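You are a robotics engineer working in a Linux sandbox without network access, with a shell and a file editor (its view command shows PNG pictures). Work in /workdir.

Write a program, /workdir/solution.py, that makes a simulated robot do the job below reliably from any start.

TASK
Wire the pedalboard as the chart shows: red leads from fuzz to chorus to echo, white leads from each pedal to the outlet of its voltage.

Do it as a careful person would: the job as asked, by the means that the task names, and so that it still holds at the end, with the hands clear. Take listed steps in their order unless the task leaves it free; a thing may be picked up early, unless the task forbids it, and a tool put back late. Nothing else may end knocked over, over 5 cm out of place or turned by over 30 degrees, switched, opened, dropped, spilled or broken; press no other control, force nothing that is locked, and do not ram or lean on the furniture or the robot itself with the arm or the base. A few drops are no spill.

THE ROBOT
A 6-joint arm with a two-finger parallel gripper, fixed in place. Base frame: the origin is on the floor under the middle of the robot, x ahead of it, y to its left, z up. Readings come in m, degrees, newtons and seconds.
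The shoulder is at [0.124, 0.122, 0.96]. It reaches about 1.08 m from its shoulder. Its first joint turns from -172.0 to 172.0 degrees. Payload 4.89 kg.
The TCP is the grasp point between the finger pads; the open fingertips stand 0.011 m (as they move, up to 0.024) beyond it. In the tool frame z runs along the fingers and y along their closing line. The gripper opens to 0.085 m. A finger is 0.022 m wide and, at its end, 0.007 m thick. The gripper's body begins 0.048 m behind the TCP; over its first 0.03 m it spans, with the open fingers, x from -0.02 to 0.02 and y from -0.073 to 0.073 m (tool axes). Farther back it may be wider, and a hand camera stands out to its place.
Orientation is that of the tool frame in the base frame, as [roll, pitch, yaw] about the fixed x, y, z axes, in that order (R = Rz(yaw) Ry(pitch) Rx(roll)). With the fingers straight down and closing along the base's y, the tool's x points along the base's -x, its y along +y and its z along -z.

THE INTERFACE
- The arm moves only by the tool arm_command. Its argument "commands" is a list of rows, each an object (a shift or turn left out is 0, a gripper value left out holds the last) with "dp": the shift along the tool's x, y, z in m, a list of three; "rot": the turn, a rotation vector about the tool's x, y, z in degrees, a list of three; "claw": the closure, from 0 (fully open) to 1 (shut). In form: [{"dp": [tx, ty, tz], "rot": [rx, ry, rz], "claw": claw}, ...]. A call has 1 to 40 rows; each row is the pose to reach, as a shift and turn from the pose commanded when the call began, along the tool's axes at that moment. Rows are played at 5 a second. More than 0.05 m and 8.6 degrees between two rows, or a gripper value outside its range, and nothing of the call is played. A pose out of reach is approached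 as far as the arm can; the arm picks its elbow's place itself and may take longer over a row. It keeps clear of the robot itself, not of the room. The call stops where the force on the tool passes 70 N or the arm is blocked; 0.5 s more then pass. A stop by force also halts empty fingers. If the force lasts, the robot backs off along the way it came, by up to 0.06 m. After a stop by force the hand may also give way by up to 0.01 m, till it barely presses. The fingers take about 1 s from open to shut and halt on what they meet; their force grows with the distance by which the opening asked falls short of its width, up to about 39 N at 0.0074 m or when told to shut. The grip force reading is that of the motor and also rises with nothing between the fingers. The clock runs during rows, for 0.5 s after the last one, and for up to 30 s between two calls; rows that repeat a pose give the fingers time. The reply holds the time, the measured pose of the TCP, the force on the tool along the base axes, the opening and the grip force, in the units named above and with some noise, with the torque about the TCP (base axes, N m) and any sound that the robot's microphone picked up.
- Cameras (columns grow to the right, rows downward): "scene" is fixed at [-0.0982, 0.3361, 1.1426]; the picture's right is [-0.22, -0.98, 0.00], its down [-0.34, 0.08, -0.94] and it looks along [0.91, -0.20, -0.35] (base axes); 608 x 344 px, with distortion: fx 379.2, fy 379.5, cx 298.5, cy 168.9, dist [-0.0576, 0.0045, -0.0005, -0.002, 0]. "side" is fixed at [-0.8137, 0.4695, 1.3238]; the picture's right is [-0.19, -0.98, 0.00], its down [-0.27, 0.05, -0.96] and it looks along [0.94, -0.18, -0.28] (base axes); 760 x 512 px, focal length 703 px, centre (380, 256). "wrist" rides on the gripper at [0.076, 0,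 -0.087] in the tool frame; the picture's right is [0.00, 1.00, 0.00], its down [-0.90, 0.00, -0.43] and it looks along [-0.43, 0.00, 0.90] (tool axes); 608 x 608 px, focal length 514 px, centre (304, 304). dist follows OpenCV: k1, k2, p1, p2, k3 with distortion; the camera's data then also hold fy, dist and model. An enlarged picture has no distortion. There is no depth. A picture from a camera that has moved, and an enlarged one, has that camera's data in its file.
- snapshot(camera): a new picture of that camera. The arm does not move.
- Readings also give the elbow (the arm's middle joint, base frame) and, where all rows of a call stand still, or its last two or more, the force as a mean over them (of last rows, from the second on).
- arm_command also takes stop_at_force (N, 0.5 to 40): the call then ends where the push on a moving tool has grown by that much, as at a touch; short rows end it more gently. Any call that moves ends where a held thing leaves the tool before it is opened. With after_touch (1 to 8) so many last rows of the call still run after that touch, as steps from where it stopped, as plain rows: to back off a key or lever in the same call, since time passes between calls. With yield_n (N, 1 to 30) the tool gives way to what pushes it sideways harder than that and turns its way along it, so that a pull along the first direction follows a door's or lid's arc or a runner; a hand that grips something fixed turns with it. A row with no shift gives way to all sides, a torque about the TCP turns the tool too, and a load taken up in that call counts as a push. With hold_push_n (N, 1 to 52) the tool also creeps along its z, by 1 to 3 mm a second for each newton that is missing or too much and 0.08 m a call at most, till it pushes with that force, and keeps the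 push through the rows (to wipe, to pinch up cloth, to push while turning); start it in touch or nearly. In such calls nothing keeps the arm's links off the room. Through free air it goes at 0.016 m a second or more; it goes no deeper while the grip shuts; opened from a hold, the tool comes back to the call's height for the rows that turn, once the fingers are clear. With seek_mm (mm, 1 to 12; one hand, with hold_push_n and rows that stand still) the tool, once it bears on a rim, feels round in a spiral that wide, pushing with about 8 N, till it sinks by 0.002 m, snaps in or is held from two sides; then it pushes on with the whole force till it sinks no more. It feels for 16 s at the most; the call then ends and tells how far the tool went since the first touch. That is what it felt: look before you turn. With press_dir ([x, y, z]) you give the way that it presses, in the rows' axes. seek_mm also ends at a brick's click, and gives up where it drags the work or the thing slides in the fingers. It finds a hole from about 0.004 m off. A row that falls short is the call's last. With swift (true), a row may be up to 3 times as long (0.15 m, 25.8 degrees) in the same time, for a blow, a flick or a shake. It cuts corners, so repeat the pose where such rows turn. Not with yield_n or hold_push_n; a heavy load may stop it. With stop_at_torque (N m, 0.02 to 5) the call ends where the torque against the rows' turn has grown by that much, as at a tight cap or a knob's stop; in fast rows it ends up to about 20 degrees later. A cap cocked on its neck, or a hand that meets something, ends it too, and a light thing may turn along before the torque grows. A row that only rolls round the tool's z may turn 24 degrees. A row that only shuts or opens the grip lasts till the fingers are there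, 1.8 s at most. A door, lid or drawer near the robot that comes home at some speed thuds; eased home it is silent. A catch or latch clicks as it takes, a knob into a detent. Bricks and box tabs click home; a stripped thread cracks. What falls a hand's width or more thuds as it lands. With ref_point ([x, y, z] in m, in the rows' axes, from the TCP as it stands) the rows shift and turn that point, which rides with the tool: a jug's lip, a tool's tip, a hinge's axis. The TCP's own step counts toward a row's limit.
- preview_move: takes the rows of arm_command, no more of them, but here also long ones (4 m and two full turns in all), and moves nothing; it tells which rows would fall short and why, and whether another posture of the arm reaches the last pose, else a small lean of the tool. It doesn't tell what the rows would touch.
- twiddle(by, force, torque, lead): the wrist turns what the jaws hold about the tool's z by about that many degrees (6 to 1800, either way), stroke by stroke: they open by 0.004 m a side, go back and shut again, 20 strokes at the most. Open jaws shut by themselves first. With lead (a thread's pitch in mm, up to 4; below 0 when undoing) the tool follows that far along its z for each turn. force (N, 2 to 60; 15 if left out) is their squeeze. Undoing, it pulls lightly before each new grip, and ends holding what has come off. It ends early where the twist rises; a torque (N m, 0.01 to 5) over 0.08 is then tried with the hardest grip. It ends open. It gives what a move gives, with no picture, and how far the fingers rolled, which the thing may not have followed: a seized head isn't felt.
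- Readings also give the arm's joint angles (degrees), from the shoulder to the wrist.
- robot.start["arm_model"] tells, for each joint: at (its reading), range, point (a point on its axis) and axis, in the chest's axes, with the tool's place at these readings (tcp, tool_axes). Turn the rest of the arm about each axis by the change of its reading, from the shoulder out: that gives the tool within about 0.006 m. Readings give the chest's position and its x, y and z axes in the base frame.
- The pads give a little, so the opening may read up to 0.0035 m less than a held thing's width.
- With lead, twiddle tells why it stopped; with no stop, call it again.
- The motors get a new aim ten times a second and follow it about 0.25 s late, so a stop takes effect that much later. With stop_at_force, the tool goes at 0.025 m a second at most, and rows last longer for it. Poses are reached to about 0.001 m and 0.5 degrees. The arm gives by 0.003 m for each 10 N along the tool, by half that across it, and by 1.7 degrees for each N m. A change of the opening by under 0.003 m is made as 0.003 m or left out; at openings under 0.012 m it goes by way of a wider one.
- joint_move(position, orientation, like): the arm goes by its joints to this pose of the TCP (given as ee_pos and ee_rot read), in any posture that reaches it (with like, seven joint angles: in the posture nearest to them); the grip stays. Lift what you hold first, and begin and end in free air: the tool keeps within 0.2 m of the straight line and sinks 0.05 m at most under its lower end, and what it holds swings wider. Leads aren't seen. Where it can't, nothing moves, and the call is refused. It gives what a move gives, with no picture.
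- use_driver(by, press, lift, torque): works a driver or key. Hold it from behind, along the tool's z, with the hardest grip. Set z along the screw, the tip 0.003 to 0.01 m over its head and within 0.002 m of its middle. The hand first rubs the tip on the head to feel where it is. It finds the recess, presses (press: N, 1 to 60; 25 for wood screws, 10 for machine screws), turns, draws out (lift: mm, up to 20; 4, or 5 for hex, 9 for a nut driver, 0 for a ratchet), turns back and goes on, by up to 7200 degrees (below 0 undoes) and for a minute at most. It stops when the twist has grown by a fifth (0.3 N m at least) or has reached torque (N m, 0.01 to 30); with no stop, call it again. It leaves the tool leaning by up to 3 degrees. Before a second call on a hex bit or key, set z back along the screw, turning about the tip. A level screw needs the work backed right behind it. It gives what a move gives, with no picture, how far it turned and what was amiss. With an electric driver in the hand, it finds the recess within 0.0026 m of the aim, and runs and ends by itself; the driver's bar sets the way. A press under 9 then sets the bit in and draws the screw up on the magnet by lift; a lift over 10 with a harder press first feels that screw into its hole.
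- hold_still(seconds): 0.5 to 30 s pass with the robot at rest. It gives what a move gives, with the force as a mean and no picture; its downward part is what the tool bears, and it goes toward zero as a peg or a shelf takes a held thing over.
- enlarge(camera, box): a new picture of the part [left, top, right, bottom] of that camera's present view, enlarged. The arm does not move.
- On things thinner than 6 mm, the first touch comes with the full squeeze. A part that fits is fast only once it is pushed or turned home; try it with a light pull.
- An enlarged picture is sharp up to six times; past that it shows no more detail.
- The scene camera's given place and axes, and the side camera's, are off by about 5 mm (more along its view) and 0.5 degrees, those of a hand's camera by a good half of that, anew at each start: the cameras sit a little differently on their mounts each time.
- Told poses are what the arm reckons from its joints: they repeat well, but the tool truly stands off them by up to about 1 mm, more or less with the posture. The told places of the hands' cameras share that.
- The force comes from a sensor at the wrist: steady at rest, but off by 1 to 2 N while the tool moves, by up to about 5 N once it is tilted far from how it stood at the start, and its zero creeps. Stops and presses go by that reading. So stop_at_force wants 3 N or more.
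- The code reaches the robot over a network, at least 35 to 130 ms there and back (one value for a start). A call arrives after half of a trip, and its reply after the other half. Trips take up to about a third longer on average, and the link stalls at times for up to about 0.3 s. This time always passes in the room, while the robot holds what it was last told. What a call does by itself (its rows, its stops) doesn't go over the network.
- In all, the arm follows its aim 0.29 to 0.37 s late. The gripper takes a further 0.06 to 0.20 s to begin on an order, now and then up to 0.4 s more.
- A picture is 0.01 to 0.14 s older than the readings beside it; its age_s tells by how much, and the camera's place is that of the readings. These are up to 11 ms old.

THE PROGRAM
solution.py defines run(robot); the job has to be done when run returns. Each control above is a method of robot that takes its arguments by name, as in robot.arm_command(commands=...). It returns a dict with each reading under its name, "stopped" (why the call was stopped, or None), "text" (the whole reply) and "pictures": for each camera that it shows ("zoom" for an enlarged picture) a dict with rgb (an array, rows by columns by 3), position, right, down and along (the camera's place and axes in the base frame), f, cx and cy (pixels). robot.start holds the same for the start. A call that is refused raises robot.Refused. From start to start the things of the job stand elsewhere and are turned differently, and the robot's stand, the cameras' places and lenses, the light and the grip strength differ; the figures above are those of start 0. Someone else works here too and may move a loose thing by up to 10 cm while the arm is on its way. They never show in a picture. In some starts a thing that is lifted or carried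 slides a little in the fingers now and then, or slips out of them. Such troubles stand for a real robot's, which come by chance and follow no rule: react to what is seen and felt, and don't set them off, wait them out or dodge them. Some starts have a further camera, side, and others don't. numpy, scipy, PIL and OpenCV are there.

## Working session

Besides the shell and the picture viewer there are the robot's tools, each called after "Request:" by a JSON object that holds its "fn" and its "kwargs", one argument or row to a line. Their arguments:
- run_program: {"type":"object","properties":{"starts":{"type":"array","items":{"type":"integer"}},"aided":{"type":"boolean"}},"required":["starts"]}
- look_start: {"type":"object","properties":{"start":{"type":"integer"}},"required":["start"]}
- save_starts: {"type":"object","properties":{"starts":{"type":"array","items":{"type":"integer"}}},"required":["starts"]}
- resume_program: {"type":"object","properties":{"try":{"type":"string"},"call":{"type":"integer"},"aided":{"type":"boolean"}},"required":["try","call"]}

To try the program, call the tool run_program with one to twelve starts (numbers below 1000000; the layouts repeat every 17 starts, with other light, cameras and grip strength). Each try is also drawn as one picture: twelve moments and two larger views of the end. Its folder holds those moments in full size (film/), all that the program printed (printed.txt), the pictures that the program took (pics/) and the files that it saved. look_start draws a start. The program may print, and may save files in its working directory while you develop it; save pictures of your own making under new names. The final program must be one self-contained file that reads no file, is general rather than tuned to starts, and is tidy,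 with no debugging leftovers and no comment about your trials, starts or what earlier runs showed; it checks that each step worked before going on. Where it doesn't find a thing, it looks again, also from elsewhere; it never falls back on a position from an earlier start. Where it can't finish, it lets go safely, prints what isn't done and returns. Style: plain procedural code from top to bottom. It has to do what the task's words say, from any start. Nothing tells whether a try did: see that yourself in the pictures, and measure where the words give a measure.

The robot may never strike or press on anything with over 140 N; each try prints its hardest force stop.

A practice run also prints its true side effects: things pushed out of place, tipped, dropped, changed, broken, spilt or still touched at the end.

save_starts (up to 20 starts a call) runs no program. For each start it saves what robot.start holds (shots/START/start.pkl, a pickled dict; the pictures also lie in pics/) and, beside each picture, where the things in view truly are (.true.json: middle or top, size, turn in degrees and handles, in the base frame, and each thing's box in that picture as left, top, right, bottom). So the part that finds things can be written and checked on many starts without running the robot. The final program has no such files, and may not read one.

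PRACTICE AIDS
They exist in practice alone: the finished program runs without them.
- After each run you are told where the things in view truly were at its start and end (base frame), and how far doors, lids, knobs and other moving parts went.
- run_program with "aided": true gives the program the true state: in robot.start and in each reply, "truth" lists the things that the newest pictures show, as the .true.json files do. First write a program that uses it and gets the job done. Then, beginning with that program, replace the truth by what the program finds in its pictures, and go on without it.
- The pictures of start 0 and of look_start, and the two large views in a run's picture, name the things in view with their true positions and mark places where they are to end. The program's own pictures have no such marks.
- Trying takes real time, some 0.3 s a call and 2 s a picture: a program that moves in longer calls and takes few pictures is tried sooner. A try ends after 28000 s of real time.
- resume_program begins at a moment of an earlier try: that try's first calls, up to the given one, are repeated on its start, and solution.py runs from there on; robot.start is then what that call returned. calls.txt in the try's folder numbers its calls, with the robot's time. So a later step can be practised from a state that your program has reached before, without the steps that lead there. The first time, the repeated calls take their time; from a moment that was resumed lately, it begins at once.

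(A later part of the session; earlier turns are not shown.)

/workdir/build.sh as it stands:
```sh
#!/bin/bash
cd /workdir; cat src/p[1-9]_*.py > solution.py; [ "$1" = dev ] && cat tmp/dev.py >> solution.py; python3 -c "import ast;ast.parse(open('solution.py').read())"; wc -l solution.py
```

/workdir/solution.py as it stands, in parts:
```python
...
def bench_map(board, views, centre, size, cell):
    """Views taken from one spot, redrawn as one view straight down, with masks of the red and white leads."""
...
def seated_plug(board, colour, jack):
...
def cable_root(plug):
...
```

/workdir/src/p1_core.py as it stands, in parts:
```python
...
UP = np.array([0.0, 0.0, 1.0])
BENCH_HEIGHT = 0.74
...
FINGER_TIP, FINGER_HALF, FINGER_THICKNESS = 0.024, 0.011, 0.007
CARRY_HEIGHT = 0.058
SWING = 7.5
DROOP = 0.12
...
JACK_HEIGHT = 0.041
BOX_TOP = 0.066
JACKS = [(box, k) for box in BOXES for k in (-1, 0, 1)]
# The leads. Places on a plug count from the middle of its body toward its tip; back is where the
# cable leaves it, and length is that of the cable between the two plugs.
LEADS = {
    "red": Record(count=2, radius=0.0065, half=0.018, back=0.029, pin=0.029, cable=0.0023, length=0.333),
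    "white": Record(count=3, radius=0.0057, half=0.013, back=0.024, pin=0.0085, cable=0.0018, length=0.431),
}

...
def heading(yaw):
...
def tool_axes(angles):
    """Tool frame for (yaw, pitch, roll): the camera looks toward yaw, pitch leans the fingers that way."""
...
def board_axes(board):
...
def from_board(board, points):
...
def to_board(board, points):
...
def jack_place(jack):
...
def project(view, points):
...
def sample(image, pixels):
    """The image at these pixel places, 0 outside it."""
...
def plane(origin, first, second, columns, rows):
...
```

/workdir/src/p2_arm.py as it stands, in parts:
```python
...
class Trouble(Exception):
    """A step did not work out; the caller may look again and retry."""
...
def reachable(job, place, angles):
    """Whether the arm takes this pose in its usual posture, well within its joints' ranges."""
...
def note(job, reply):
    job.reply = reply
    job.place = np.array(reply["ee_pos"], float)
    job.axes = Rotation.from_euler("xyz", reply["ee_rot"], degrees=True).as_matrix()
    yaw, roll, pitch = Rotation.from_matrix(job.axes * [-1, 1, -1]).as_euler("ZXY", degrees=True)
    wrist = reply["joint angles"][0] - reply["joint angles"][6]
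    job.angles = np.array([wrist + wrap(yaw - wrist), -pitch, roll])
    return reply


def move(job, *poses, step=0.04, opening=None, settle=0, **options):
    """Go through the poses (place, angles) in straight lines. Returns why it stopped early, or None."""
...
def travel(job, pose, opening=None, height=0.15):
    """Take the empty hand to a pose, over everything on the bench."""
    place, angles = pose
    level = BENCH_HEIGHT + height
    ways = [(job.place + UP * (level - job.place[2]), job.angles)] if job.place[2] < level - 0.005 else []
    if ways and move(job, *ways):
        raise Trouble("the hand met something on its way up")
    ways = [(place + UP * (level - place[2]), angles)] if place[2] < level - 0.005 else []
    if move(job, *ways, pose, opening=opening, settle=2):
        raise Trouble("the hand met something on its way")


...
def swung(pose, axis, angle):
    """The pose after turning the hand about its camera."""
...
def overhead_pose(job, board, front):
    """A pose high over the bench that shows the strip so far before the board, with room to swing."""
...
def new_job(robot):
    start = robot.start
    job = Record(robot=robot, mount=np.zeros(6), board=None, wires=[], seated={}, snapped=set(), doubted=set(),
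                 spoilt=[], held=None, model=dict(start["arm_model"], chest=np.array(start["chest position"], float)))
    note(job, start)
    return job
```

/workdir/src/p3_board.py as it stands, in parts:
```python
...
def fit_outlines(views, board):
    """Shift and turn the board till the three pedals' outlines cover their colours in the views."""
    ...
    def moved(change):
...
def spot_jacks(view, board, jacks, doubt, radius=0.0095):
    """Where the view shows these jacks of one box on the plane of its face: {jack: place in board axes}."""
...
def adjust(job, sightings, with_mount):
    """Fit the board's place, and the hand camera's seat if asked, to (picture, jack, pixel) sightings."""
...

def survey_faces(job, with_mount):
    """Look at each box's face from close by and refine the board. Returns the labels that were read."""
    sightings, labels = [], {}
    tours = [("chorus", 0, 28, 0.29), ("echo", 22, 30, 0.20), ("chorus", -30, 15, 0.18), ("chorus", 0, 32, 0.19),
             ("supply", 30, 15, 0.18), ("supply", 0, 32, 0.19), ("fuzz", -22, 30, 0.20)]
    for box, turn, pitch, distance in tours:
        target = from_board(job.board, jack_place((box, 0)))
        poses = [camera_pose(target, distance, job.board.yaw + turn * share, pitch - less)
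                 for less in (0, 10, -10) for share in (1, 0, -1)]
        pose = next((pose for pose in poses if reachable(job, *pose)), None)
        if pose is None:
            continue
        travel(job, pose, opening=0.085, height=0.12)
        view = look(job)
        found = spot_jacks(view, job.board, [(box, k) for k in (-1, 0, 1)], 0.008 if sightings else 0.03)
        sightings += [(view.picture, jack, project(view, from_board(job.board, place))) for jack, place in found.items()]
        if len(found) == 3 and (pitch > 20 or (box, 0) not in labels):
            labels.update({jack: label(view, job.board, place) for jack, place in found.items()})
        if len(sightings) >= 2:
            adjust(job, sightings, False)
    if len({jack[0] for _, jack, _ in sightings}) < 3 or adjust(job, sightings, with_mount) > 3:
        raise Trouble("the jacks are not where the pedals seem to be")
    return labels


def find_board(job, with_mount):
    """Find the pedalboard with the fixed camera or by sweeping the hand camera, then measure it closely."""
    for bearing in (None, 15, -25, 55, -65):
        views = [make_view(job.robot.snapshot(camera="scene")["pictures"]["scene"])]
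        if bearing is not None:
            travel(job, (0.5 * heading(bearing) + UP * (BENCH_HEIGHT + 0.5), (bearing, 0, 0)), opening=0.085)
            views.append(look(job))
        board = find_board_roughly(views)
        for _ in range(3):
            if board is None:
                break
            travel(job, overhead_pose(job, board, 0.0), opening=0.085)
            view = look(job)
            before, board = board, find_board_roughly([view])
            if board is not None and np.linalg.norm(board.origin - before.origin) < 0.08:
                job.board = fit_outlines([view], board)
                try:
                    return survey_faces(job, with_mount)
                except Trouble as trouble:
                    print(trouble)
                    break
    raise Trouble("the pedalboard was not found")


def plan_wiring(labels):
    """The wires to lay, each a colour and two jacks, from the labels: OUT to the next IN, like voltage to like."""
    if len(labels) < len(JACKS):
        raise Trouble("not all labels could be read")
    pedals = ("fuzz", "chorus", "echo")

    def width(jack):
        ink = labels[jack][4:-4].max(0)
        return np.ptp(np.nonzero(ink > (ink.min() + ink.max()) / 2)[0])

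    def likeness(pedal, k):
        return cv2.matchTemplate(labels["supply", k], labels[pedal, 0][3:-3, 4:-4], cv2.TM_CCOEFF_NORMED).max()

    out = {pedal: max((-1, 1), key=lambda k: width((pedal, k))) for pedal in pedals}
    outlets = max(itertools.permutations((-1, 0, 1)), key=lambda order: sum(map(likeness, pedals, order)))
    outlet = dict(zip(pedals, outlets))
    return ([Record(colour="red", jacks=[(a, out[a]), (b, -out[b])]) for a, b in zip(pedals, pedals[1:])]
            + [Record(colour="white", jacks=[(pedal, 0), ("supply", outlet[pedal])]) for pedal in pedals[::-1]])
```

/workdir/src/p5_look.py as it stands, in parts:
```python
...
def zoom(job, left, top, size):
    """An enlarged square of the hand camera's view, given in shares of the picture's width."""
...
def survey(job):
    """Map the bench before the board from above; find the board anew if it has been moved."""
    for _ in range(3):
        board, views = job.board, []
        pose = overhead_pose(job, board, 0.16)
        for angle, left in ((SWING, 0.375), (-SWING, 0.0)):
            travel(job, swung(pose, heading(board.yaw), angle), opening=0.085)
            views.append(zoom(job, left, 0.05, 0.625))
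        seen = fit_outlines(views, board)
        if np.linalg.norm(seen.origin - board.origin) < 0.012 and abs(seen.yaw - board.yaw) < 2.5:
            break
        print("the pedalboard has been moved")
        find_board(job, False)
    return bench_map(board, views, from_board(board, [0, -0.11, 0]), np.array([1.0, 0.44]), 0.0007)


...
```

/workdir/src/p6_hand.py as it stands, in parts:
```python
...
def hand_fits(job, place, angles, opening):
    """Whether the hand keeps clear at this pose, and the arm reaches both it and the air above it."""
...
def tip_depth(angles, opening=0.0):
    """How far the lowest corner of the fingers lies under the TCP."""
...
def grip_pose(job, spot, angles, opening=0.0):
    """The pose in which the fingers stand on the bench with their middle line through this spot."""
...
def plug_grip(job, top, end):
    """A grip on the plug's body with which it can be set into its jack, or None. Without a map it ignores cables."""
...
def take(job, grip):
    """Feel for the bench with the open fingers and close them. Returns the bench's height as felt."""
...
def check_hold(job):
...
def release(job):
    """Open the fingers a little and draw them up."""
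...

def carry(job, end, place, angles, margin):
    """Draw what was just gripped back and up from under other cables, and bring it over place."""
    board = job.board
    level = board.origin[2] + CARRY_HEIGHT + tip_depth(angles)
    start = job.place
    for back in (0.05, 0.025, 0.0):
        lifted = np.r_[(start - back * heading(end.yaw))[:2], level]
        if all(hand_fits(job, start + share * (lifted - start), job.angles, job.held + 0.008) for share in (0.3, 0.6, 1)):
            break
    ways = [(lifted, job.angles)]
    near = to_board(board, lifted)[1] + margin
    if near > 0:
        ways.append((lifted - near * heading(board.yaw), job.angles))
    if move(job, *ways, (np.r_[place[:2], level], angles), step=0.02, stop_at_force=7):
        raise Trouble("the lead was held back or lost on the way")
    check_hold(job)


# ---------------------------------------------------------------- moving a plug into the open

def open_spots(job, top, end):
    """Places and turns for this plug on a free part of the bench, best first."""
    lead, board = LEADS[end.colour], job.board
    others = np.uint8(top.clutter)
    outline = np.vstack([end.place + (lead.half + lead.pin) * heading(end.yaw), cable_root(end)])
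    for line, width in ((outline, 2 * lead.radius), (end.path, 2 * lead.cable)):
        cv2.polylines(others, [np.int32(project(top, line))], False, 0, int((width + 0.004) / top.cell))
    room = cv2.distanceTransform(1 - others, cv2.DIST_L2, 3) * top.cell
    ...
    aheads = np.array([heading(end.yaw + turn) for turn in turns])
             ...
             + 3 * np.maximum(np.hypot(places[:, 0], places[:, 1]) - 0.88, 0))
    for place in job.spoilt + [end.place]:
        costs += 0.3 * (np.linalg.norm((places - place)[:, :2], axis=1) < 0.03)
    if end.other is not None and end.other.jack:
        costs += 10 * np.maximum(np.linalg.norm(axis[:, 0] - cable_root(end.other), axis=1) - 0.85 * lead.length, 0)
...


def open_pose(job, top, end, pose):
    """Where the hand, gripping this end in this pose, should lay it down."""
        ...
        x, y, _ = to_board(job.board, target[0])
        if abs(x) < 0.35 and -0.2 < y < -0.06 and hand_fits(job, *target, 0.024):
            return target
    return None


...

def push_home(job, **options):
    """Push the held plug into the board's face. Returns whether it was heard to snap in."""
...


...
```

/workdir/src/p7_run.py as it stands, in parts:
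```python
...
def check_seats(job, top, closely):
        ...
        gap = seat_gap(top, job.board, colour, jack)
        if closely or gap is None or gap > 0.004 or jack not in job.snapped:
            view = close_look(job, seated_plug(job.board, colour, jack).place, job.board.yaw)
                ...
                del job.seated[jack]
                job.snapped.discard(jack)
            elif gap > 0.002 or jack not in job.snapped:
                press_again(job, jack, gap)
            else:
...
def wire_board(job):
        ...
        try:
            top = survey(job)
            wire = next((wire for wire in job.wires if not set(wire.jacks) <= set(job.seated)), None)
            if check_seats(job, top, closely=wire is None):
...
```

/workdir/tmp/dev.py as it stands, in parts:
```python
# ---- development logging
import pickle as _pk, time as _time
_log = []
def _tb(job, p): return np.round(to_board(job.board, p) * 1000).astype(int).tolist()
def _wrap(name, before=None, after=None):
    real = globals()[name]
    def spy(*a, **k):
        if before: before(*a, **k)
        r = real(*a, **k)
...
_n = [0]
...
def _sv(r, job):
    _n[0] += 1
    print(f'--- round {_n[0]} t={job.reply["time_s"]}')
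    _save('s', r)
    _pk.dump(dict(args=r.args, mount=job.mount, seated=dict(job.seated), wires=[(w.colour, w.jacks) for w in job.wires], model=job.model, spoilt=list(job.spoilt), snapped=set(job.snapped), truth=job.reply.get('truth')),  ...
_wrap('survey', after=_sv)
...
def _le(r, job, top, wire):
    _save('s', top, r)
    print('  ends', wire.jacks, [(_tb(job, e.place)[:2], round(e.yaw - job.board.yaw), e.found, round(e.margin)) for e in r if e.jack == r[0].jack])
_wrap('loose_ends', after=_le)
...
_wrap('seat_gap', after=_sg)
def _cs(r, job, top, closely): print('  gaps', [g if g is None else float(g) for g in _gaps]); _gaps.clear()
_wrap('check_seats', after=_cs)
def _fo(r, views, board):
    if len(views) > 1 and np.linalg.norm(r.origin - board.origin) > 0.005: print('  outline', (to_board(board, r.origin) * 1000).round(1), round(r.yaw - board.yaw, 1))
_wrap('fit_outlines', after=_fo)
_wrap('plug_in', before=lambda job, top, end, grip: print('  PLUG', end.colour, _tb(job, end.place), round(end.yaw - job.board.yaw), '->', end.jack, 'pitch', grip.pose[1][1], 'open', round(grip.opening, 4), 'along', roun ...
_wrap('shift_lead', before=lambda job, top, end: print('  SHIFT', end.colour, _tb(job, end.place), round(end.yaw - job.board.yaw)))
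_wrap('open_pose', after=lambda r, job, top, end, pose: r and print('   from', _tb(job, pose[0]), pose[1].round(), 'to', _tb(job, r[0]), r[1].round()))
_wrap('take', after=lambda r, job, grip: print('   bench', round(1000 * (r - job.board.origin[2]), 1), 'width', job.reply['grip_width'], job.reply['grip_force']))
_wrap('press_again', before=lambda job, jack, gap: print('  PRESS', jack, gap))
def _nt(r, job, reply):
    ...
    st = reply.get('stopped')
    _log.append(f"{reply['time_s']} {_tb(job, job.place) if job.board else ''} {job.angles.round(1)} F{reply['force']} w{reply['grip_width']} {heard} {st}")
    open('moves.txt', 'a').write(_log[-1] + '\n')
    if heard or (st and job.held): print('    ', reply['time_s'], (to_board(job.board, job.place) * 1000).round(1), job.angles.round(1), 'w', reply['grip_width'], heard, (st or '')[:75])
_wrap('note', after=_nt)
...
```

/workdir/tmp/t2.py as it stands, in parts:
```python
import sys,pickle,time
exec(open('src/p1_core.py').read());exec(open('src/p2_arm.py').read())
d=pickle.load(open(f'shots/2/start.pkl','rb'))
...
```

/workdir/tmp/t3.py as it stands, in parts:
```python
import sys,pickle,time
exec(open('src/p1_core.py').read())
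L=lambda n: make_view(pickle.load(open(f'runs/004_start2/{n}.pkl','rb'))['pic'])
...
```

View /workdir/tmp/a.png

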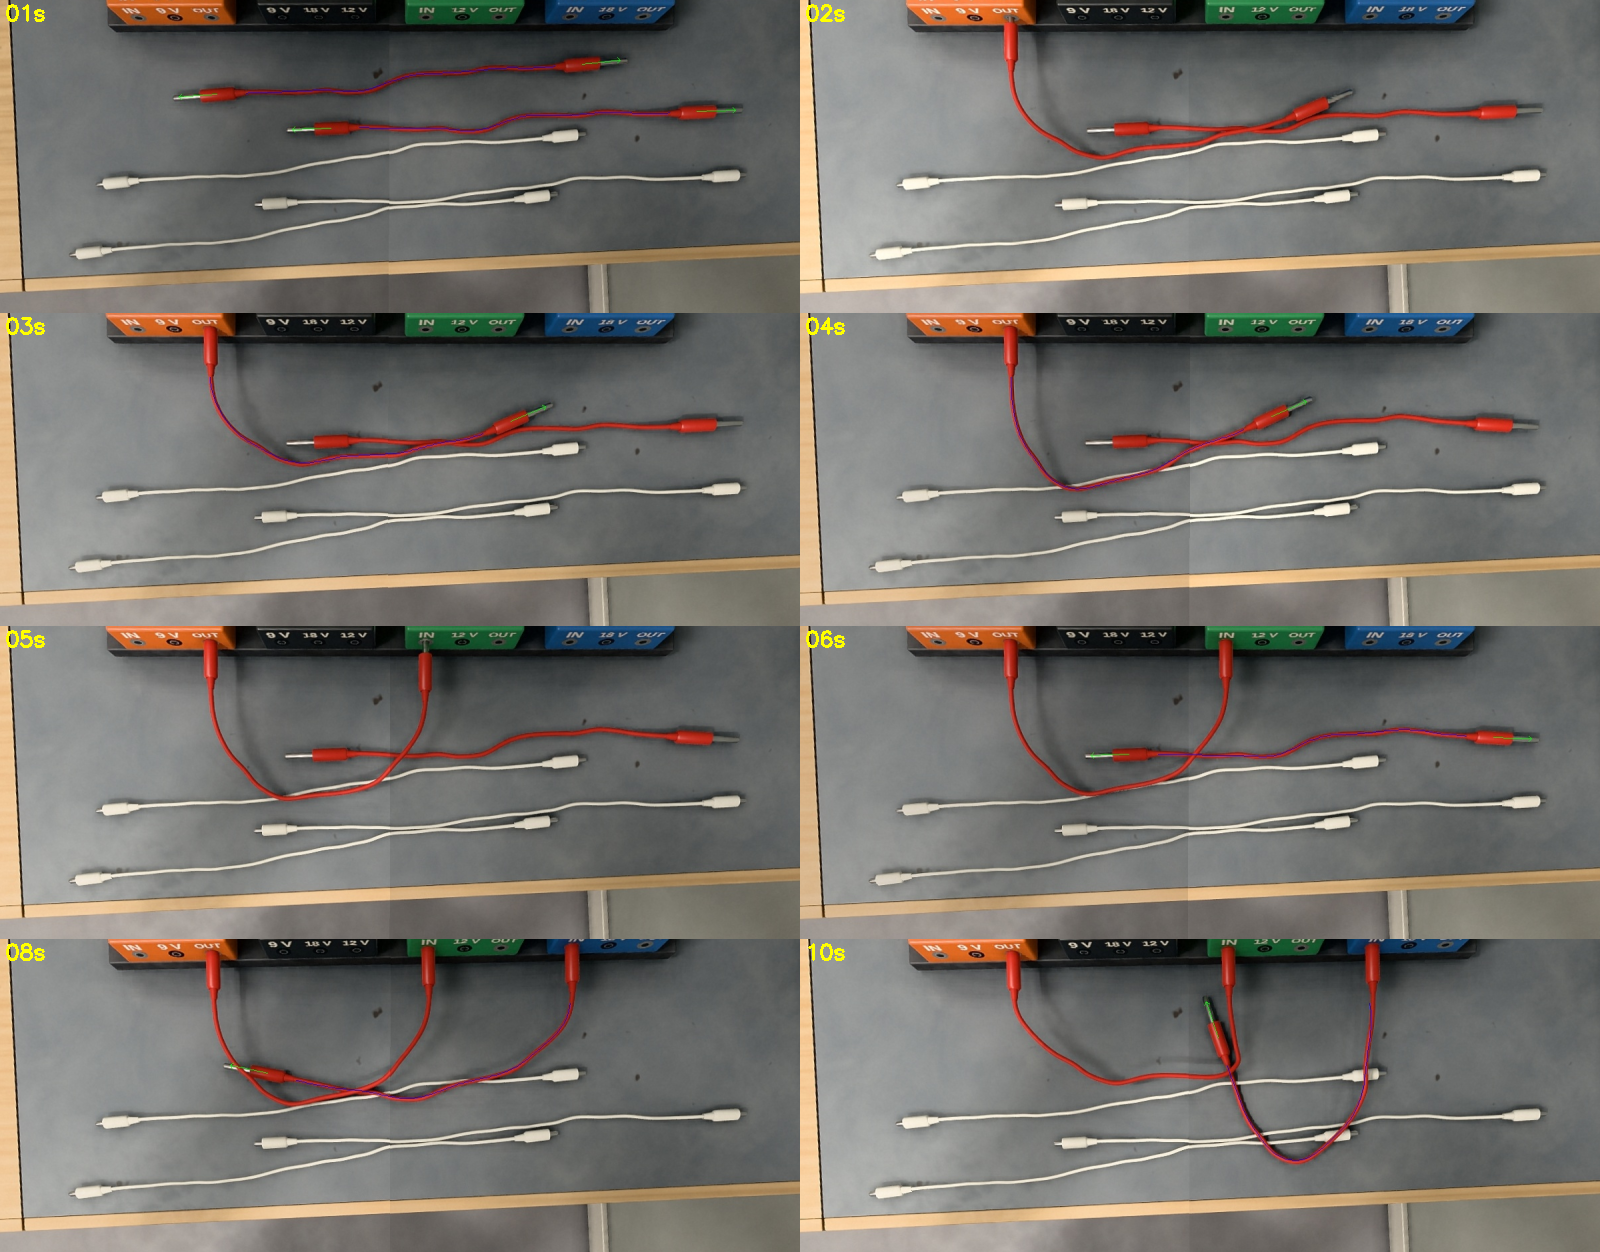

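```bash
cd /workdir && grep -h -o "heard: [^']*" -r runs/009* runs/010* --include=*.txt | sort | uniq -c; grep -h "stopped\|push on\|Stopped" runs/009_start0/printed.txt | cut -c1-220 | head -20; sed -n 1,60p runs/009_start0/moves.txt | cut -c1-200; cat tmp/exp1.py
```

```text
     28 heard: snap
     59.8 [-177.   -44.9   60. ] [42.4  2.8 -0.2] w 0.0125 [] stopped in row 9: the force on the tool changed by as much as was asked; th
     64.7 [-177.7  -23.6   60.3] [42.3  1.4  0.6] w 0.0125 ['the tool went since the first touch: [0.0092, 0.0088, 0.0003]'] stopped in row 10: it sank and bears again, or is held from two sides; the 
     156.7 [ 34.7 -42.5  59.8] [42.5  3.  -0.1] w 0.0128 [] stopped in row 10: the force on the tool changed by as much as was asked; t
     161.9 [ 34.3 -26.3  60. ] [42.2  1.8  1.3] w 0.0128 ['the tool went since the first touch: [0.0052, 0.0048, 0.0003]'] stopped in row 10: it sank and bears again, or is held from two sides; the 
     222.9 [177.  -43.7  59.5] [42.7  3.1  0. ] w 0.0125 [] stopped in row 10: the force on the tool changed by as much as was asked; t
     229.3 [176.9 -12.7  60.3] [42.5  0.4  1.1] w 0.0125 ['the tool went since the first touch: [0.0159, 0.0137, 0.0001]'] stopped in row 10: it sank and bears again, or is held from two sides; the 
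     287.8 [ 48.9 -90.3  82.6] [67.5  3.2  0.1] w 0.0128 [] stopped in row 12: the force on the tool changed by as much as was asked; t
     290.1 [ 49.4 -90.7  51.4] [67.9  3.5 -0.4] w 0.0128 [] stopped in row 9: the force on the tool changed by as much as was asked; th
     383.6 [107.6 -53.3  62. ] [42.1 11.   0. ] w 0.0125 [] stopped in row 14: the force on the tool changed by as much as was asked; t
     387.3 [107.8 -43.8  63. ] [42.1  9.6 -0.2] w 0.0125 ['the tool went since the first touch: [0.0069, 0.006, 0.0005]'] stopped in row 10: it sank and bears again, or is held from two sides; the 
     481.2 [214.5  -0.3  61.3] [43.  -5.4 -3.1] w 0.0113 ['the tool went since the first touch: [0.0138, 0.0117, 0.0004]', 'heard: snap'] stopped in row 10: it sank and bears again, or is held from two sides; the 
     581.0 [-71.7 -24.2  60.4] [44.   2.8  0.1] w 0.0116 [] stopped in row 10: the force on the tool changed by as much as was asked; t
     584.8 [-71.5 -16.   61.4] [44.2  0.3  0.3] w 0.0116 ['the tool went since the first touch: [0.0053, 0.0053, 0.001]', 'heard: snap'] stopped in row 10: it sank and bears again, or is held from two sides; the 
     625.2 [-35.8 -23.6  60.2] [44.3  3.1 -0. ] w 0.0113 [] stopped in row 10: the force on the tool changed by as much as was asked; t
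     629.3 [-35.  -15.3  61.4] [44.5 -0.1  1.3] w 0.0113 ['the tool went since the first touch: [0.0058, 0.0051, 0.0009]', 'heard: snap'] stopped in row 10: it sank and bears again, or is held from two sides; the 
     675.4 [ 70.6 -24.1  60. ] [44.5  3.2  0. ] w 0.0116 [] stopped in row 9: the force on the tool changed by as much as was asked; th
     679.8 [ 70.6 -14.1  61.2] [44.6  0.1  0.7] w 0.0116 ['the tool went since the first touch: [0.0058, 0.0053, 0.001]', 'heard: snap'] stopped in row 10: it sank and bears again, or is held from two sides; the 
     721.9 [-213.6  -24.6   60.3] [44.4  2.6 -0.1] w 0.0116 [] stopped in row 10: the force on the tool changed by as much as was asked; t
     727.7 [-215.1   -4.6   60.6] [44.4 -4.2  0.8] w 0.0113 ['the tool went since the first touch: [0.0122, 0.0144, 0.0005]', 'heard: snap'] stopped in row 10: it sank and bears again, or is held from two sides; the 
     808.8 [-107.2  -16.8   60.7] [44.7  3.   0. ] w 0.0113 [] stopped in row 12: the force on the tool changed by as much as was asked; t
0.0  [ 0. -0.  0.] F[0.0, 0.0, 0.0] w0.0853 [] None
3.6  [41.8  4.   0.2] F[0.2, 0.3, -0.4] w0.0853 [] None
6.9 [72, -125, 173] [43.1 28.  -0.2] F[0.5, 1.6, 0.1] w0.0853 [] None
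9.5 [234, -51, 117] [64.8 30.  -0.1] F[0.1, 2.5, 0.4] w0.0853 [] None
13.1 [61, -19, 114] [12.2 14.9  0. ] F[0.8, 0.5, -0.9] w0.0853 [] None
14.3 [60, -16, 118] [12.3 14.9  0. ] F[0.6, 0.9, -0.8] w0.0853 [] None
17.0 [71, -49, 110] [42.4 32.   0.2] F[0.6, 1.4, 0.0] w0.0853 [] None
18.2 [71, -50, 118] [42.4 32.   0.2] F[0.7, 1.2, -0.4] w0.0853 [] None
20.6 [-60, -18, 114] [72.4 15.  -0. ] F[0.5, 0.6, 0.0] w0.0853 [] None
23.6 [-72, -50, 109] [42.6 31.9 -0.1] F[0.3, 1.6, 0.4] w0.0853 [] None
24.8 [-72, -50, 118] [42.6 31.9 -0.1] F[0.6, 1.3, -0.7] w0.0853 [] None
26.9 [-234, -51, 117] [20.3 30.3  0.1] F[1.3, 1.0, -0.4] w0.0853 [] None
28.1 [-233, -50, 150] [20.2 30.2  0.1] F[1.5, 1.3, -0.6] w0.0853 [] None
31.4 [-13, -178, 497] [42.3 -9.9  7.4] F[-0.9, 0.8, 0.1] w0.0853 [] None
33.1 [14, -178, 497] [ 42.2 -10.1  -7.3] F[0.0, -0.1, 0.0] w0.0853 [] None
39.0 [-221, -71, 148] [ 1.371e+02 -7.900e+00  1.000e-01] F[0.3, -0.1, 0.1] w0.04 [] None
41.2 [-183, -66, 84] [1.369e+02 2.700e+00 1.000e-01] F[0.1, 0.4, 0.4] w0.0241 [] None
44.1 [-183, -66, 33] [137.    3.   -0.2] F[0.3, 0.4, -0.1] w0.0241 [] None
46.0 [-183, -66, 24] [137.    3.   -0.2] F[-0.4, 0.5, 0.5] w0.0241 [] stopped in row 7: the force on the tool changed by as much as was asked; the commanded pose now lies on the row's line, as far alo
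46.9 [-183, -66, 25] [136.9   3.1   0.3] F[-0.1, 0.0, 0.1] w0.0241 [] None
48.8 [-183, -66, 25] [136.9   3.1   0.3] F[-0.2, 0.0, 0.0] w0.0125 [] None
55.3 [-178, -64, 83] [42.3  3.3  0. ] F[0.5, 0.6, -0.1] w0.0125 [] None
57.3 [-177, -59, 60] [42.3  2.8 -0.2] F[0.1, 0.8, -0.1] w0.0125 [] None
59.8 [-177, -45, 60] [42.4  2.8 -0.2] F[-0.2, 0.4, -0.2] w0.0125 [] stopped in row 9: the force on the tool changed by as much as was asked; the commanded pose now lies on the row's line, as far along
64.7 [-178, -24, 60] [42.3  1.4  0.6] F[5.0, 5.4, -2.5] w0.0125 ['the tool went since the first touch: [0.0092, 0.0088, 0.0003]'] stopped in row 10: it sank and bears again, or is held from two sides;
66.6 [-178, -24, 60] [42.4  1.5  0.6] F[-0.4, 0.3, 0.1] w0.0232 [] None
69.2 [-177, -26, 110] [42.4  1.5  0.5] F[0.1, 0.0, -0.6] w0.0232 [] None
70.3 [-177, -26, 151] [42.4  1.5  0.5] F[0.2, 0.4, -0.3] w0.0232 [] None
73.6 [-12, -177, 497] [ 42.4 -10.3   7.6] F[-0.7, 0.4, 0.7] w0.0853 [] None
75.3 [13, -178, 497] [ 42.4 -10.   -7.3] F[0.2, -0.1, 0.2] w0.0853 [] None
79.1 [-176, 23, 182] [41.9 -8.2 -0.3] F[-0.2, -0.5, 0.1] w0.04 [] None
81.2 [-177, -24, 99] [42.5  3.1  0.1] F[0.1, -0.2, 0.1] w0.0241 [] None
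83.8 [-177, -23, 59] [42.5  3.1  0.1] F[0.0, 0.1, 0.4] w0.0241 [] None
85.5 [-178, -23, 59] [42.6  3.   0.1] F[-1.7, 2.1, 0.3] w0.0125 [] None
88.1 [-178, -16, 59] [42.6  2.4  0.2] F[-16.6, -12.4, 5.0] w0.0125 ['heard: snap'] None
90.0 [-178, -16, 59] [42.6  2.5  0.2] F[0.6, -0.2, 0.2] w0.0232 [] None
91.8 [-177, -12, 79] [42.3  2.7  0.1] F[-3.3, -2.9, 2.1] w0.0232 [] stopped in row 2: the force on the tool changed by as much as was asked; the commanded pose now lies on the row's line, as far along
92.9 [-177, -10, 149] [42.4  3.1  0.1] F[0.1, 0.4, -0.5] w0.0232 [] None
96.2 [-13, -178, 497] [42.1 -9.8  7.4] F[-0.2, 0.3, 0.4] w0.0853 [] None
97.9 [13, -178, 497] [ 42.4 -10.1  -7.2] F[0.0, -0.5, -0.4] w0.0853 [] None
103.9 [165, -66, 148] [-24.3  -7.9  -0.4] F[0.2, 0.4, 0.3] w0.0409 [] None
106.2 [126, -81, 84] [-23.9   0.1   0.2] F[0.3, 0.0, 0.5] w0.0267 [] None
109.2 [126, -81, 32] [-24.4   0.1   0.2] F[0.2, 0.3, 0.3] w0.0267 [] None
111.0 [127, -82, 25] [-23.9   0.2  -0.3] F[0.3, 0.0, 0.2] w0.0267 [] stopped in row 6: the force on the tool changed by as much as was asked; the commanded pose now lies on the row's line, as far alon
111.9 [126, -81, 26] [-24.4  -0.4   0.1] F[0.1, 0.1, 0.1] w0.0267 [] None
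113.7 [126, -81, 27] [-24.4  -0.4   0.1] F[-0.4, -0.5, 2.4] w0.0128 [] None
118.4 [84, -76, 80] [-23.9   0.    0.1] F[-0.8, -0.1, -0.4] w0.0128 [] None
121.3 [85, -76, 26] [-23.9   0.    0.1] F[0.1, -0.2, 0.4] w0.0128 [] None
122.6 [85, -76, 26] [-23.9   0.    0.1] F[-0.2, 0.1, 0.3] w0.0244 [] None
125.2 [85, -75, 76] [-23.9  -0.1   0.1] F[-0.4, 0.2, -0.5] w0.0244 [] None
126.3 [84, -76, 150] [-23.9   0.    0.2] F[-0.5, -0.1, -0.8] w0.0244 [] None
129.8 [-14, -177, 497] [ 42.4 -10.1   7.3] F[-0.2, 0.0, 1.1] w0.0853 [] None
131.3 [14, -179, 497] [ 42.2 -10.1  -7.5] F[0.4, -0.1, 0.2] w0.0853 [] None
136.8 [122, -60, 148] [-22.9  -8.2  -0. ] F[-0.6, 0.6, 0.1] w0.04 [] None
139.0 [87, -77, 85] [-22.9   3.1  -0.1] F[0.2, 0.1, -0.2] w0.0241 [] None
142.0 [86, -76, 33] [-22.4   2.9   0.3] F[0.1, 0.1, -0.1] w0.0241 [] None
144.0 [86, -76, 24] [-22.4   3.   -0.1] F[0.3, -0.1, 0.4] w0.0241 [] stopped in row 7: the force on the tool changed by as much as was asked; the commanded pose now lies on the row's line, as far alon
144.9 [86, -76, 24] [-22.9   3.   -0.1] F[0.2, 0.1, -0.1] w0.0241 [] None
146.5 [86, -76, 25] [-22.9   3.   -0.1] F[0.2, 0.0, -0.1] w0.0128 [] None
152.0 [35, -64, 82] [42.2  3.1 -0.2] F[0.1, -0.4, -0.4] w0.0128 [] None

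def probe(job, home, inward, angles, way, count, limit):
    out = []
    for k in range(count):
        d = job.axes.T @ (way * inward)
        r = job.robot.arm_command(commands=[{'dp': d.tolist()}] * 3)
        note(job, r)
        F = np.array(r['mean force']) @ board_axes(job.board)
        out.append(f"{1000 * (job.place - home) @ inward:.1f}:{-F[1]:.1f}({F[0]:.0f},{F[2]:.0f})" + ('*' + r['text'].split('heard:')[1].split('\n')[0] if 'heard' in r['text'] else ''))
        if abs(F[1]) > limit: break
    print(' '.join(out))
def plug_in(job, top, end, grip):
    lead, board, inward = LEADS[end.colour], job.board, heading(job.board.yaw)
    bench = take(job, grip)
    offset = job.axes.T @ (np.r_[end.place[:2], bench + lead.radius] - job.place) * [1, 0, 1]
    angles = np.array([board.yaw, grip.pose[1][1], 0])
    home = seated_plug(board, end.colour, end.jack).place - tool_axes(angles) @ offset
    before = home - (lead.pin + 0.012) * inward
    carry(job, end, before - 0.006 * inward, angles, lead.pin + lead.half + 0.02)
    move(job, (before, angles), step=0.01, settle=2)
    move(job, (home - (lead.pin + 0.002) * inward, angles), step=0.005, settle=2)
    print(end.colour, end.jack, list(job.reply.keys()))
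    if end.colour == 'red':
        probe(job, home, inward, angles, 0.002, 11, 24); probe(job, home, inward, angles, 0.001, 16, 24)
        probe(job, home, inward, angles, -0.001, 14, 30); probe(job, home, inward, angles, -0.003, 8, 30)
    else:
        probe(job, home, inward, angles, 0.0007, 26, 24); probe(job, home, inward, angles, -0.0007, 28, 30)
    move(job, (before, angles), step=0.01, settle=2)
    for force in (8, 12, 16):
        way = (job.axes.T @ inward).tolist()
        r = note(job, job.robot.arm_command(commands=[{}] * 15, hold_push_n=force, press_dir=way))
        print('hold', force, round(1000 * (job.place - home) @ inward, 1), job.angles.round(1), (np.array(r['force']) @ board_axes(board)).round(1), 'snap' in r['text'], r['stopped'], r['time_s'])
    job.seated[end.jack] = end.colour
    release(job)
def run(robot):
    job = new_job(robot)
    job.wires = plan_wiring(find_board(job, True))
    for wire in (job.wires[0], job.wires[3]):
        while not any(j in job.seated for j in wire.jacks):
            next_plug(job, survey(job), wire)
    survey(job)
```

```bash
cd /workdir && cp -r src tmp/src_v1 && python3 - <<'EOF'
import re
def sub(path, old, new):
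    s = open(path).read()
    assert s.count(old) == 1, (path, old, s.count(old))
    open(path, 'w').write(s.replace(old, new))

sub('src/p1_core.py', '''CARRY_HEIGHT = 0.058
''', '''STIFFNESS = 3300.0
CARRY_HEIGHT, ARCH_HEIGHT = 0.058, 0.18
''')
sub('src/p1_core.py', '''# cable leaves it, and length is that of the cable between the two plugs.
LEADS = {
    "red": Record(count=2, radius=0.0065, half=0.018, back=0.029, pin=0.029, cable=0.0023, length=0.333),
    "white": Record(count=3, radius=0.0057, half=0.013, back=0.024, pin=0.0085, cable=0.0018, length=0.431),
}''', '''# cable leaves it, and length is that of the cable between the two plugs. A plug enters its jack
# lightly till it is catch short of home, and bears on the jack's end from the force firm on.
LEADS = {
    "red": Record(count=2, radius=0.0065, half=0.018, back=0.029, pin=0.029, cable=0.0023, length=0.333,
                  catch=0.012, firm=12.0),
    "white": Record(count=3, radius=0.0057, half=0.013, back=0.024, pin=0.0085, cable=0.0018, length=0.431,
                    catch=0.0045, firm=9.0),
}''')

sub('src/p2_arm.py', '''    job.reply = reply
''', '''    job.reply = reply
    job.snap = job.snap or "snap" in reply.get("text", "").partition("heard")[2]
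''')
sub('src/p2_arm.py', "opening=opening, settle=2):", "opening=opening, settle=3):")
sub('src/p2_arm.py', '''    job = Record(robot=robot, mount=np.zeros(6), board=None, wires=[], seated={}, snapped=set(), doubted=set(),
                 spoilt=[], held=None, model=dict(start["arm_model"], chest=np.array(start["chest position"], float)))
''', '''    job = Record(robot=robot, model=dict(start["arm_model"], chest=np.array(start["chest position"], float)),
                 mount=np.zeros(6), board=None, tops=None, wires=[], seated={}, unsnapped={}, doubted=set(), spoilt=[],
                 held=None, snap=False, shifts=0, snags=0, misses=0)
''')

sub('src/p3_board.py', "def survey_faces(job, with_mount):", "def survey_faces(job):")
sub('src/p3_board.py', '''        found = spot_jacks(view, job.board, [(box, k) for k in (-1, 0, 1)], 0.008 if sightings else 0.03)
''', '''        free = [jack for jack in JACKS if jack[0] == box and jack not in job.seated]
        found = spot_jacks(view, job.board, free, 0.008 if sightings or job.wires else 0.03) if free else {}
''')
sub('src/p3_board.py', '''adjust(job, sightings, with_mount) > 3:
        raise Trouble("the jacks are not where the pedals seem to be")
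''', '''adjust(job, sightings, not job.wires) > 3:
        raise Trouble("the jacks are not where the pedals seem to be")
    job.tops = None
''')
sub('src/p3_board.py', '''def find_board(job, with_mount):
    """Find the pedalboard with the fixed camera or by sweeping the hand camera, then measure it closely."""
''', '''def find_board(job, closely):
    """Find the pedalboard with the fixed camera or by sweeping the hand camera, and measure it closely if asked."""
''')
sub('src/p3_board.py', '''                job.board = fit_outlines([view], board)
                try:
                    return survey_faces(job, with_mount)
''', '''                board.origin[2] = job.board.origin[2] if job.wires else BENCH_HEIGHT
                job.board = fit_outlines([view], board)
                try:
                    return survey_faces(job) if closely else None
''')
sub('src/p3_board.py', '''def plan_wiring(labels):''', '''def follow_board(job, views):
    """Where the board stands, by the pattern of its boxes' tops as first seen; None if that is not found near by."""
    board, cell, corner = job.board, 0.0008, np.array([-0.285, 0.003])
    grid = plane(board.origin + BOX_TOP * UP, *board_axes(board).T[:2],
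                 np.arange(corner[0], -corner[0], cell), np.arange(corner[1], 0.05, cell))
    greys = [np.log(np.float32(view.rgb).mean(-1) + 20) for view in views]
    tops = sum(sample(grey - cv2.GaussianBlur(grey, (0, 0), 10), project(view, grid)) for view, grey in zip(views, greys))
    job.tops = tops if job.tops is None else job.tops
    warp = np.eye(2, 3, dtype=np.float32)
    try:
        for blur in (6, 2.5, 0.8):
            match, warp = cv2.findTransformECC(*[cv2.GaussianBlur(image, (0, 0), blur) for image in (job.tops, tops)],
                                               warp, cv2.MOTION_EUCLIDEAN, (3, 40, 1e-5), None, 1)
    except cv2.error:
        return None
    shift = corner + cell * (warp @ np.r_[-corner / cell, 1])
    turn = np.degrees(np.arctan2(warp[1, 0], warp[0, 0]))
    return Record(origin=from_board(board, np.r_[shift, 0]), yaw=board.yaw + turn) if match > 0.6 else None


def plan_wiring(labels):''')

sub('src/p5_look.py', '''    """Map the bench before the board from above; find the board anew if it has been moved."""
    for _ in range(3):
        board, views = job.board, []
        pose = overhead_pose(job, board, 0.16)
        for angle, left in ((SWING, 0.375), (-SWING, 0.0)):
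            travel(job, swung(pose, heading(board.yaw), angle), opening=0.085)
            views.append(zoom(job, left, 0.05, 0.625))
        seen = fit_outlines(views, board)
        if np.linalg.norm(seen.origin - board.origin) < 0.012 and abs(seen.yaw - board.yaw) < 2.5:
            break
        print("the pedalboard has been moved")
        find_board(job, False)
    return bench_map(board, views, from_board(board, [0, -0.11, 0]), np.array([1.0, 0.44]), 0.0007)
''', '''    """Map the bench before the board from above, and follow the board if it has moved."""
    for attempt in range(3):
        board, views = job.board, []
        pose = overhead_pose(job, board, 0.16)
        for angle, left in ((SWING, 0.375), (-SWING, 0.0)):
            travel(job, swung(pose, heading(board.yaw), angle), opening=0.085)
            views.append(zoom(job, left, 0.02, 0.625))
        seen = follow_board(job, views)
        if seen is not None:
            if np.linalg.norm(seen.origin - board.origin) > 0.0012 or abs(seen.yaw - board.yaw) > 0.3:
                job.board = seen
            return bench_map(job.board, views, from_board(job.board, [0, -0.11, 0]), np.array([1.0, 0.44]), 0.0007)
        print("the pedalboard has been moved")
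        find_board(job, closely=attempt > 0)
    raise Trouble("the pedalboard does not stay in its place")
''')

s = open('src/p6_hand.py').read()
a = s.index('def carry(job'); b = s.index('# ---------------------------------------------------------------- moving a plug')
s = s[:a] + '''def arch(job, end, first, last, margin):
    """Poses from first to last that rise over the other cables, off the board and within the lead's own length."""
    board, poses = job.board, []
    span = np.linalg.norm(last[0] - first[0])
    rise = np.clip(0.8 * span, CARRY_HEIGHT, ARCH_HEIGHT) - CARRY_HEIGHT
    for share in np.arange(0, 1, 1 / 6):
        place, angles = (a + share * (b - a) for a, b in zip(first, last))
        bow, y = np.sqrt(np.sin(np.pi * share)), to_board(board, place)[1]
        low = place - max(y + margin, bow * (y + 0.16) * min(span / 0.2, 1), 0) * heading(board.yaw)
        high = low + bow * rise * UP
        if end.other is not None and end.other.jack and share:
            tether = high - cable_root(end.other)
            high -= tether * [1, 1, 0] * max(1 - 0.8 * LEADS[end.colour].length / np.linalg.norm(tether), 0)
        poses.append((high if reachable(job, high, angles) else low, angles))
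    return poses + [last]


def carry(job, end, place, angles, margin):
    """Draw what was just gripped back and up from under other cables, and bring it over place."""
    level = job.board.origin[2] + CARRY_HEIGHT + tip_depth(angles)
    start = job.place
    for back in (0.05, 0.025, 0.0):
        lifted = np.r_[(start - back * heading(end.yaw))[:2], level]
        if all(hand_fits(job, start + share * (lifted - start), job.angles, job.held + 0.008) for share in (0.3, 0.6, 1)):
            break
    first = lifted, job.angles
    ways = [first] + arch(job, end, first, (np.r_[place[:2], level], angles), margin)
    if move(job, *ways, step=0.02, stop_at_force=min(8 + 3 * job.snags, 17)):
        job.snags += 1
        passed = np.argmin([np.linalg.norm(way[0] - job.place) for way in ways])
        if passed:
            move(job, *ways[passed - 1::-1], step=0.02, stop_at_force=8)
        raise Trouble("the lead was held back or lost on the way")
    check_hold(job)


''' + s[b:]
a = s.index('def push_home(job')
s = s[:a] + '''def advance(job, way, **options):
    return move(job, (job.place + way * heading(job.board.yaw), job.angles), **options)


def push_home(job, lead, home, rest):
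    """Push the held plug along its jack till it snaps in and bears, then ease off. rest is the force in free air."""
    inward = heading(job.board.yaw)
    push = (rest - job.reply["force"]) @ inward
    way = (home - job.place) @ inward + 0.0035 - push / STIFFNESS
    for _ in range(8):
        stopped = advance(job, way, step=0.001, settle=2, stop_at_force=max(20 - push, 8))
        push, way = (rest - job.reply["force"]) @ inward, 0.001
        if stopped or push > (lead.firm if job.snap else 21):
            break
    advance(job, -0.8 * push / STIFFNESS)


def enter(job, lead, home, angles):
    """Bring the plug's tip into its jack, feeling round if it meets the rim. Returns whether it is in."""
    inward = heading(job.board.yaw)
    move(job, (home - lead.catch * inward, angles), step=0.002, settle=1, stop_at_force=9)
    if (home - job.place) @ inward > lead.pin - 0.002:
        note(job, job.robot.arm_command(commands=[{}] * 10, hold_push_n=10, seek_mm=4,
                                        press_dir=(job.axes.T @ inward).tolist()))
    check_hold(job)
    return job.snap or (home - job.place) @ inward < lead.pin - 0.002


def plug_in(job, top, end, grip):
    """Pick the plug up, bring it before its jack and push it home."""
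    lead, board, inward = LEADS[end.colour], job.board, heading(job.board.yaw)
    bench = take(job, grip)
    offset = job.axes.T @ (np.r_[end.place[:2], bench + lead.radius] - job.place) * [1, 0, 1]
    angles = np.array([board.yaw, grip.pose[1][1], 0])
    home = seated_plug(board, end.colour, end.jack).place - tool_axes(angles) @ offset
    before = home - (lead.pin + 0.012) * inward
    carry(job, end, before - 0.006 * inward, angles, lead.pin + lead.half + 0.02)
    for rise in (0.0, 0.005, -0.004):
        if move(job, (before + rise * UP, angles), step=0.01, settle=2, stop_at_force=8):
            break
        rest, job.snap = np.array(job.reply["force"]), False
        if enter(job, lead, home + rise * UP, angles):
            push_home(job, lead, home, rest)
            job.seated[end.jack] = end.colour
            job.unsnapped[end.jack] = 0 if job.snap else 2
            job.shifts = job.snags = job.misses = 0
            return release(job)
        advance(job, (before - job.place) @ inward, step=0.005, stop_at_force=25)
    job.misses += 1
    place, angles = open_pose(job, top, end, grip.pose) or grip.pose
    move(job, (job.place - 0.01 * inward + 0.02 * UP, job.angles), (place + CARRY_HEIGHT * UP, angles),
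         step=0.02, stop_at_force=8)
    raise Trouble("the plug did not go into its jack")


def press_again(job, jack, gap):
    """Grip a plug that isn't surely home and push it in; if it does not snap, draw it out a little and push anew."""
    lead, board, inward = LEADS[job.seated[jack]], job.board, heading(job.board.yaw)
    spot = from_board(board, jack_place(jack) - [0, max(gap, 0) + 0.018, JACK_HEIGHT - lead.radius])
    poses = [grip_pose(job, spot, (board.yaw, pitch, 0)) for pitch in (3, 11, 19, 27)]
    poses = [(place + (JACK_HEIGHT - lead.radius) * UP, angles) for place, angles in poses]
    place, angles = next((pose for pose in poses if reachable(job, pose[0] + 0.03 * inward, pose[1])), poses[-1])
    travel(job, (place + 0.04 * UP, angles), opening=2 * lead.radius + 0.011)
    job.unsnapped[jack] -= 1
    if move(job, (place, angles), step=0.004, settle=2, stop_at_force=5):
        raise Trouble("the fingers met something beside the plug")
    rest, home, job.snap = np.array(job.reply["force"]), job.place + gap * inward, False
    note(job, job.robot.arm_command(commands=[{"claw": 1.0}] * 3))
    if job.reply["grip_width"] > lead.radius:
        push_home(job, lead, home, rest)
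        if not job.snap:
            advance(job, -lead.catch - 0.002, step=0.001, settle=2, stop_at_force=20)
            push_home(job, lead, home, rest)
        if job.snap:
            job.unsnapped[jack] = 0
    else:
        del job.seated[jack]
    release(job)
'''
open('src/p6_hand.py', 'w').write(s)
sub('src/p6_hand.py', '''    for place in job.spoilt + [end.place]:
        costs += 0.3 * (np.linalg.norm((places - place)[:, :2], axis=1) < 0.03)
''', '''    for place, reach in [(place, 0.03) for place in job.spoilt] + [(end.place, min(0.03 + 0.02 * job.shifts, 0.11))]:
        costs += 0.3 * (np.linalg.norm((places - place)[:, :2], axis=1) < reach)
''')
sub('src/p6_hand.py', '''        if abs(x) < 0.35 and -0.2 < y < -0.06 and hand_fits(job, *target, 0.024):
''', '''        laid = Record(colour=end.colour, place=place, yaw=end.yaw + turn, jack=end.jack, found=True)
        if abs(x) < 0.35 and -0.2 < y < -0.06 and hand_fits(job, *target, 0.024) and plug_grip(job, None, laid):
''')
sub('src/p6_hand.py', '''    take(job, grip)
    carry(job, end, *target, 0.06)
''', '''    job.shifts += 1
    take(job, grip)
    carry(job, end, *target, 0.06)
''')
sub('src/p7_run.py', "gap > 0.004 or jack not in job.snapped:", "gap > 0.004 or job.unsnapped[jack] > 0:")
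sub('src/p7_run.py', '''                job.snapped.discard(jack)
            elif gap > 0.002 or jack not in job.snapped:
''', '''            elif gap > 0.0025 or job.unsnapped[jack] > 0:
''')
sub('src/p7_run.py', '''            top = survey(job)
''', '''            if job.misses > 1:
                job.misses = 0
                find_board(job, closely=True)
            top = survey(job)
''')
sub('src/p7_run.py', "find_board(job, True)", "find_board(job, closely=True)")

sub('tmp/dev.py', "snapped=set(job.snapped)", "unsnapped=dict(job.unsnapped), tops=job.tops, board=(job.board.origin, job.board.yaw)")
sub('tmp/dev.py', "round(e.margin))", "round(min(e.margin, 999)))")
sub('tmp/dev.py', '''    print('  ends', wire.jacks, [''', '''    _p('  ends', wire.jacks, [''')
s = open('tmp/dev.py').read()
s = s.replace("_log = []\n", "_log = []\ndef _p(*a): open('moves.txt', 'a').write(' '.join(map(str, a)) + '\\n')\n_print = print\ndef print(*a): _print(*a); _p(*a)\n")
s = s.replace("""    print(f'--- round {_n[0]} t={job.reply["time_s"]}')""", """    _p(f'--- round {_n[0]} t={job.reply["time_s"]}')""")
s = s.replace("def _cs(r, job, top, closely): print('  gaps',", "def _cs(r, job, top, closely): (print if closely or not r else _p)('  gaps',")
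a = s.index("def _fo("); b = s.index("_wrap('plug_in'")
s = s[:a] + '''def _fb(r, job, views):
    if r is None: return
    d, t = (to_board(job.board, r.origin)[:2] * 1000).round(1), round(r.yaw - job.board.yaw, 2)
    (print if np.linalg.norm(d) > 1.2 or abs(t) > 0.3 else _p)('  board', d, t)
_wrap('follow_board', after=_fb)
_wrap('push_home', after=lambda r, job, lead, home, rest: print('    at', round(1000 * (job.place - home) @ heading(job.board.yaw), 1), (to_board(job.board, job.place) - to_board(job.board, home))[[0, 2]].round(4) * 1000, 'SNAP' if job.snap else 'NO SNAP', 'Fmax', _f[0]))
_f = [0]
_wrap('enter', before=lambda *a: _f.__setitem__(0, 0))
''' + s[b:]
s = s.replace("print('  PLUG', end.colour, _tb(job, end.place), round(end.yaw - job.board.yaw), '->', end.jack, 'pitch', grip.pose[1][1], 'open', round(grip.opening, 4), 'along', round(1000 * (grip.spot - end.place) @ heading(end.yaw)))",
              "print(_n[0], 'PLUG', *_tb(job, end.place)[:2], round(end.yaw - job.board.yaw), '>', *end.jack, 'p', int(grip.pose[1][1]))")
s = s.replace("print('  SHIFT', end.colour, _tb(job, end.place), round(end.yaw - job.board.yaw))", "print(_n[0], 'SHIFT', end.colour, *_tb(job, end.place)[:2], round(end.yaw - job.board.yaw))")
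s = s.replace("r and print('   from'", "r and _p('   from'").replace("print('   bench'", "_p('   bench'").replace("print('  PRESS'", "print(_n[0], 'PRESS'")
s = s.replace("""    if heard or (st and job.held): print('    ', reply['time_s'], (to_board(job.board, job.place) * 1000).round(1), job.angles.round(1), 'w', reply['grip_width'], heard, (st or '')[:75])""",
"""    _f[0] = max(_f[0], round(float(np.linalg.norm(reply['force']))))
    if [h for h in heard if h != 'heard: snap'] or (st and job.held): print('    ', reply['time_s'], *_tb(job, job.place), 'w', reply['grip_width'], [h[-28:] for h in heard], (st or '')[8:50])""")
s = s.replace("""{_tb(job, job.place) if job.board else ''} {job.angles.round(1)} F{reply['force']} w{reply['grip_width']} {heard} {st}""", """{(to_board(job.board, job.place) * 1000).round(1) if job.board else ''} {job.angles.round(1)} F{(np.array(reply['force']) @ board_axes(job.board)).round(1) if job.board else ''} w{reply['grip_width']} {heard} {(st or '')[:70]}""")
s = s.replace("import pickle as _pk, time as _time", "import pickle as _pk, time as _time\nnp.set_printoptions(suppress=True)")
open('tmp/dev.py', 'w').write(s)
EOF
./build.sh dev && python3 -c "
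import solution" && python3 -m pyflakes solution.py 2>/dev/null | head
```

```text
1204 solution.py
```

```bash
cd /workdir && python3 - <<'EOF'
p='src/p2_arm.py'; s=open(p).read()
s=s.replace('''    job.snap = job.snap or "snap" in reply.get("text", "").partition("heard")[2]
''','''    job.snap |= any(line.startswith("heard") and "snap" in line for line in reply.get("text", "").splitlines())
''')
open(p,'w').write(s)
EOF
./build.sh dev
```

```text
1204 solution.py
```

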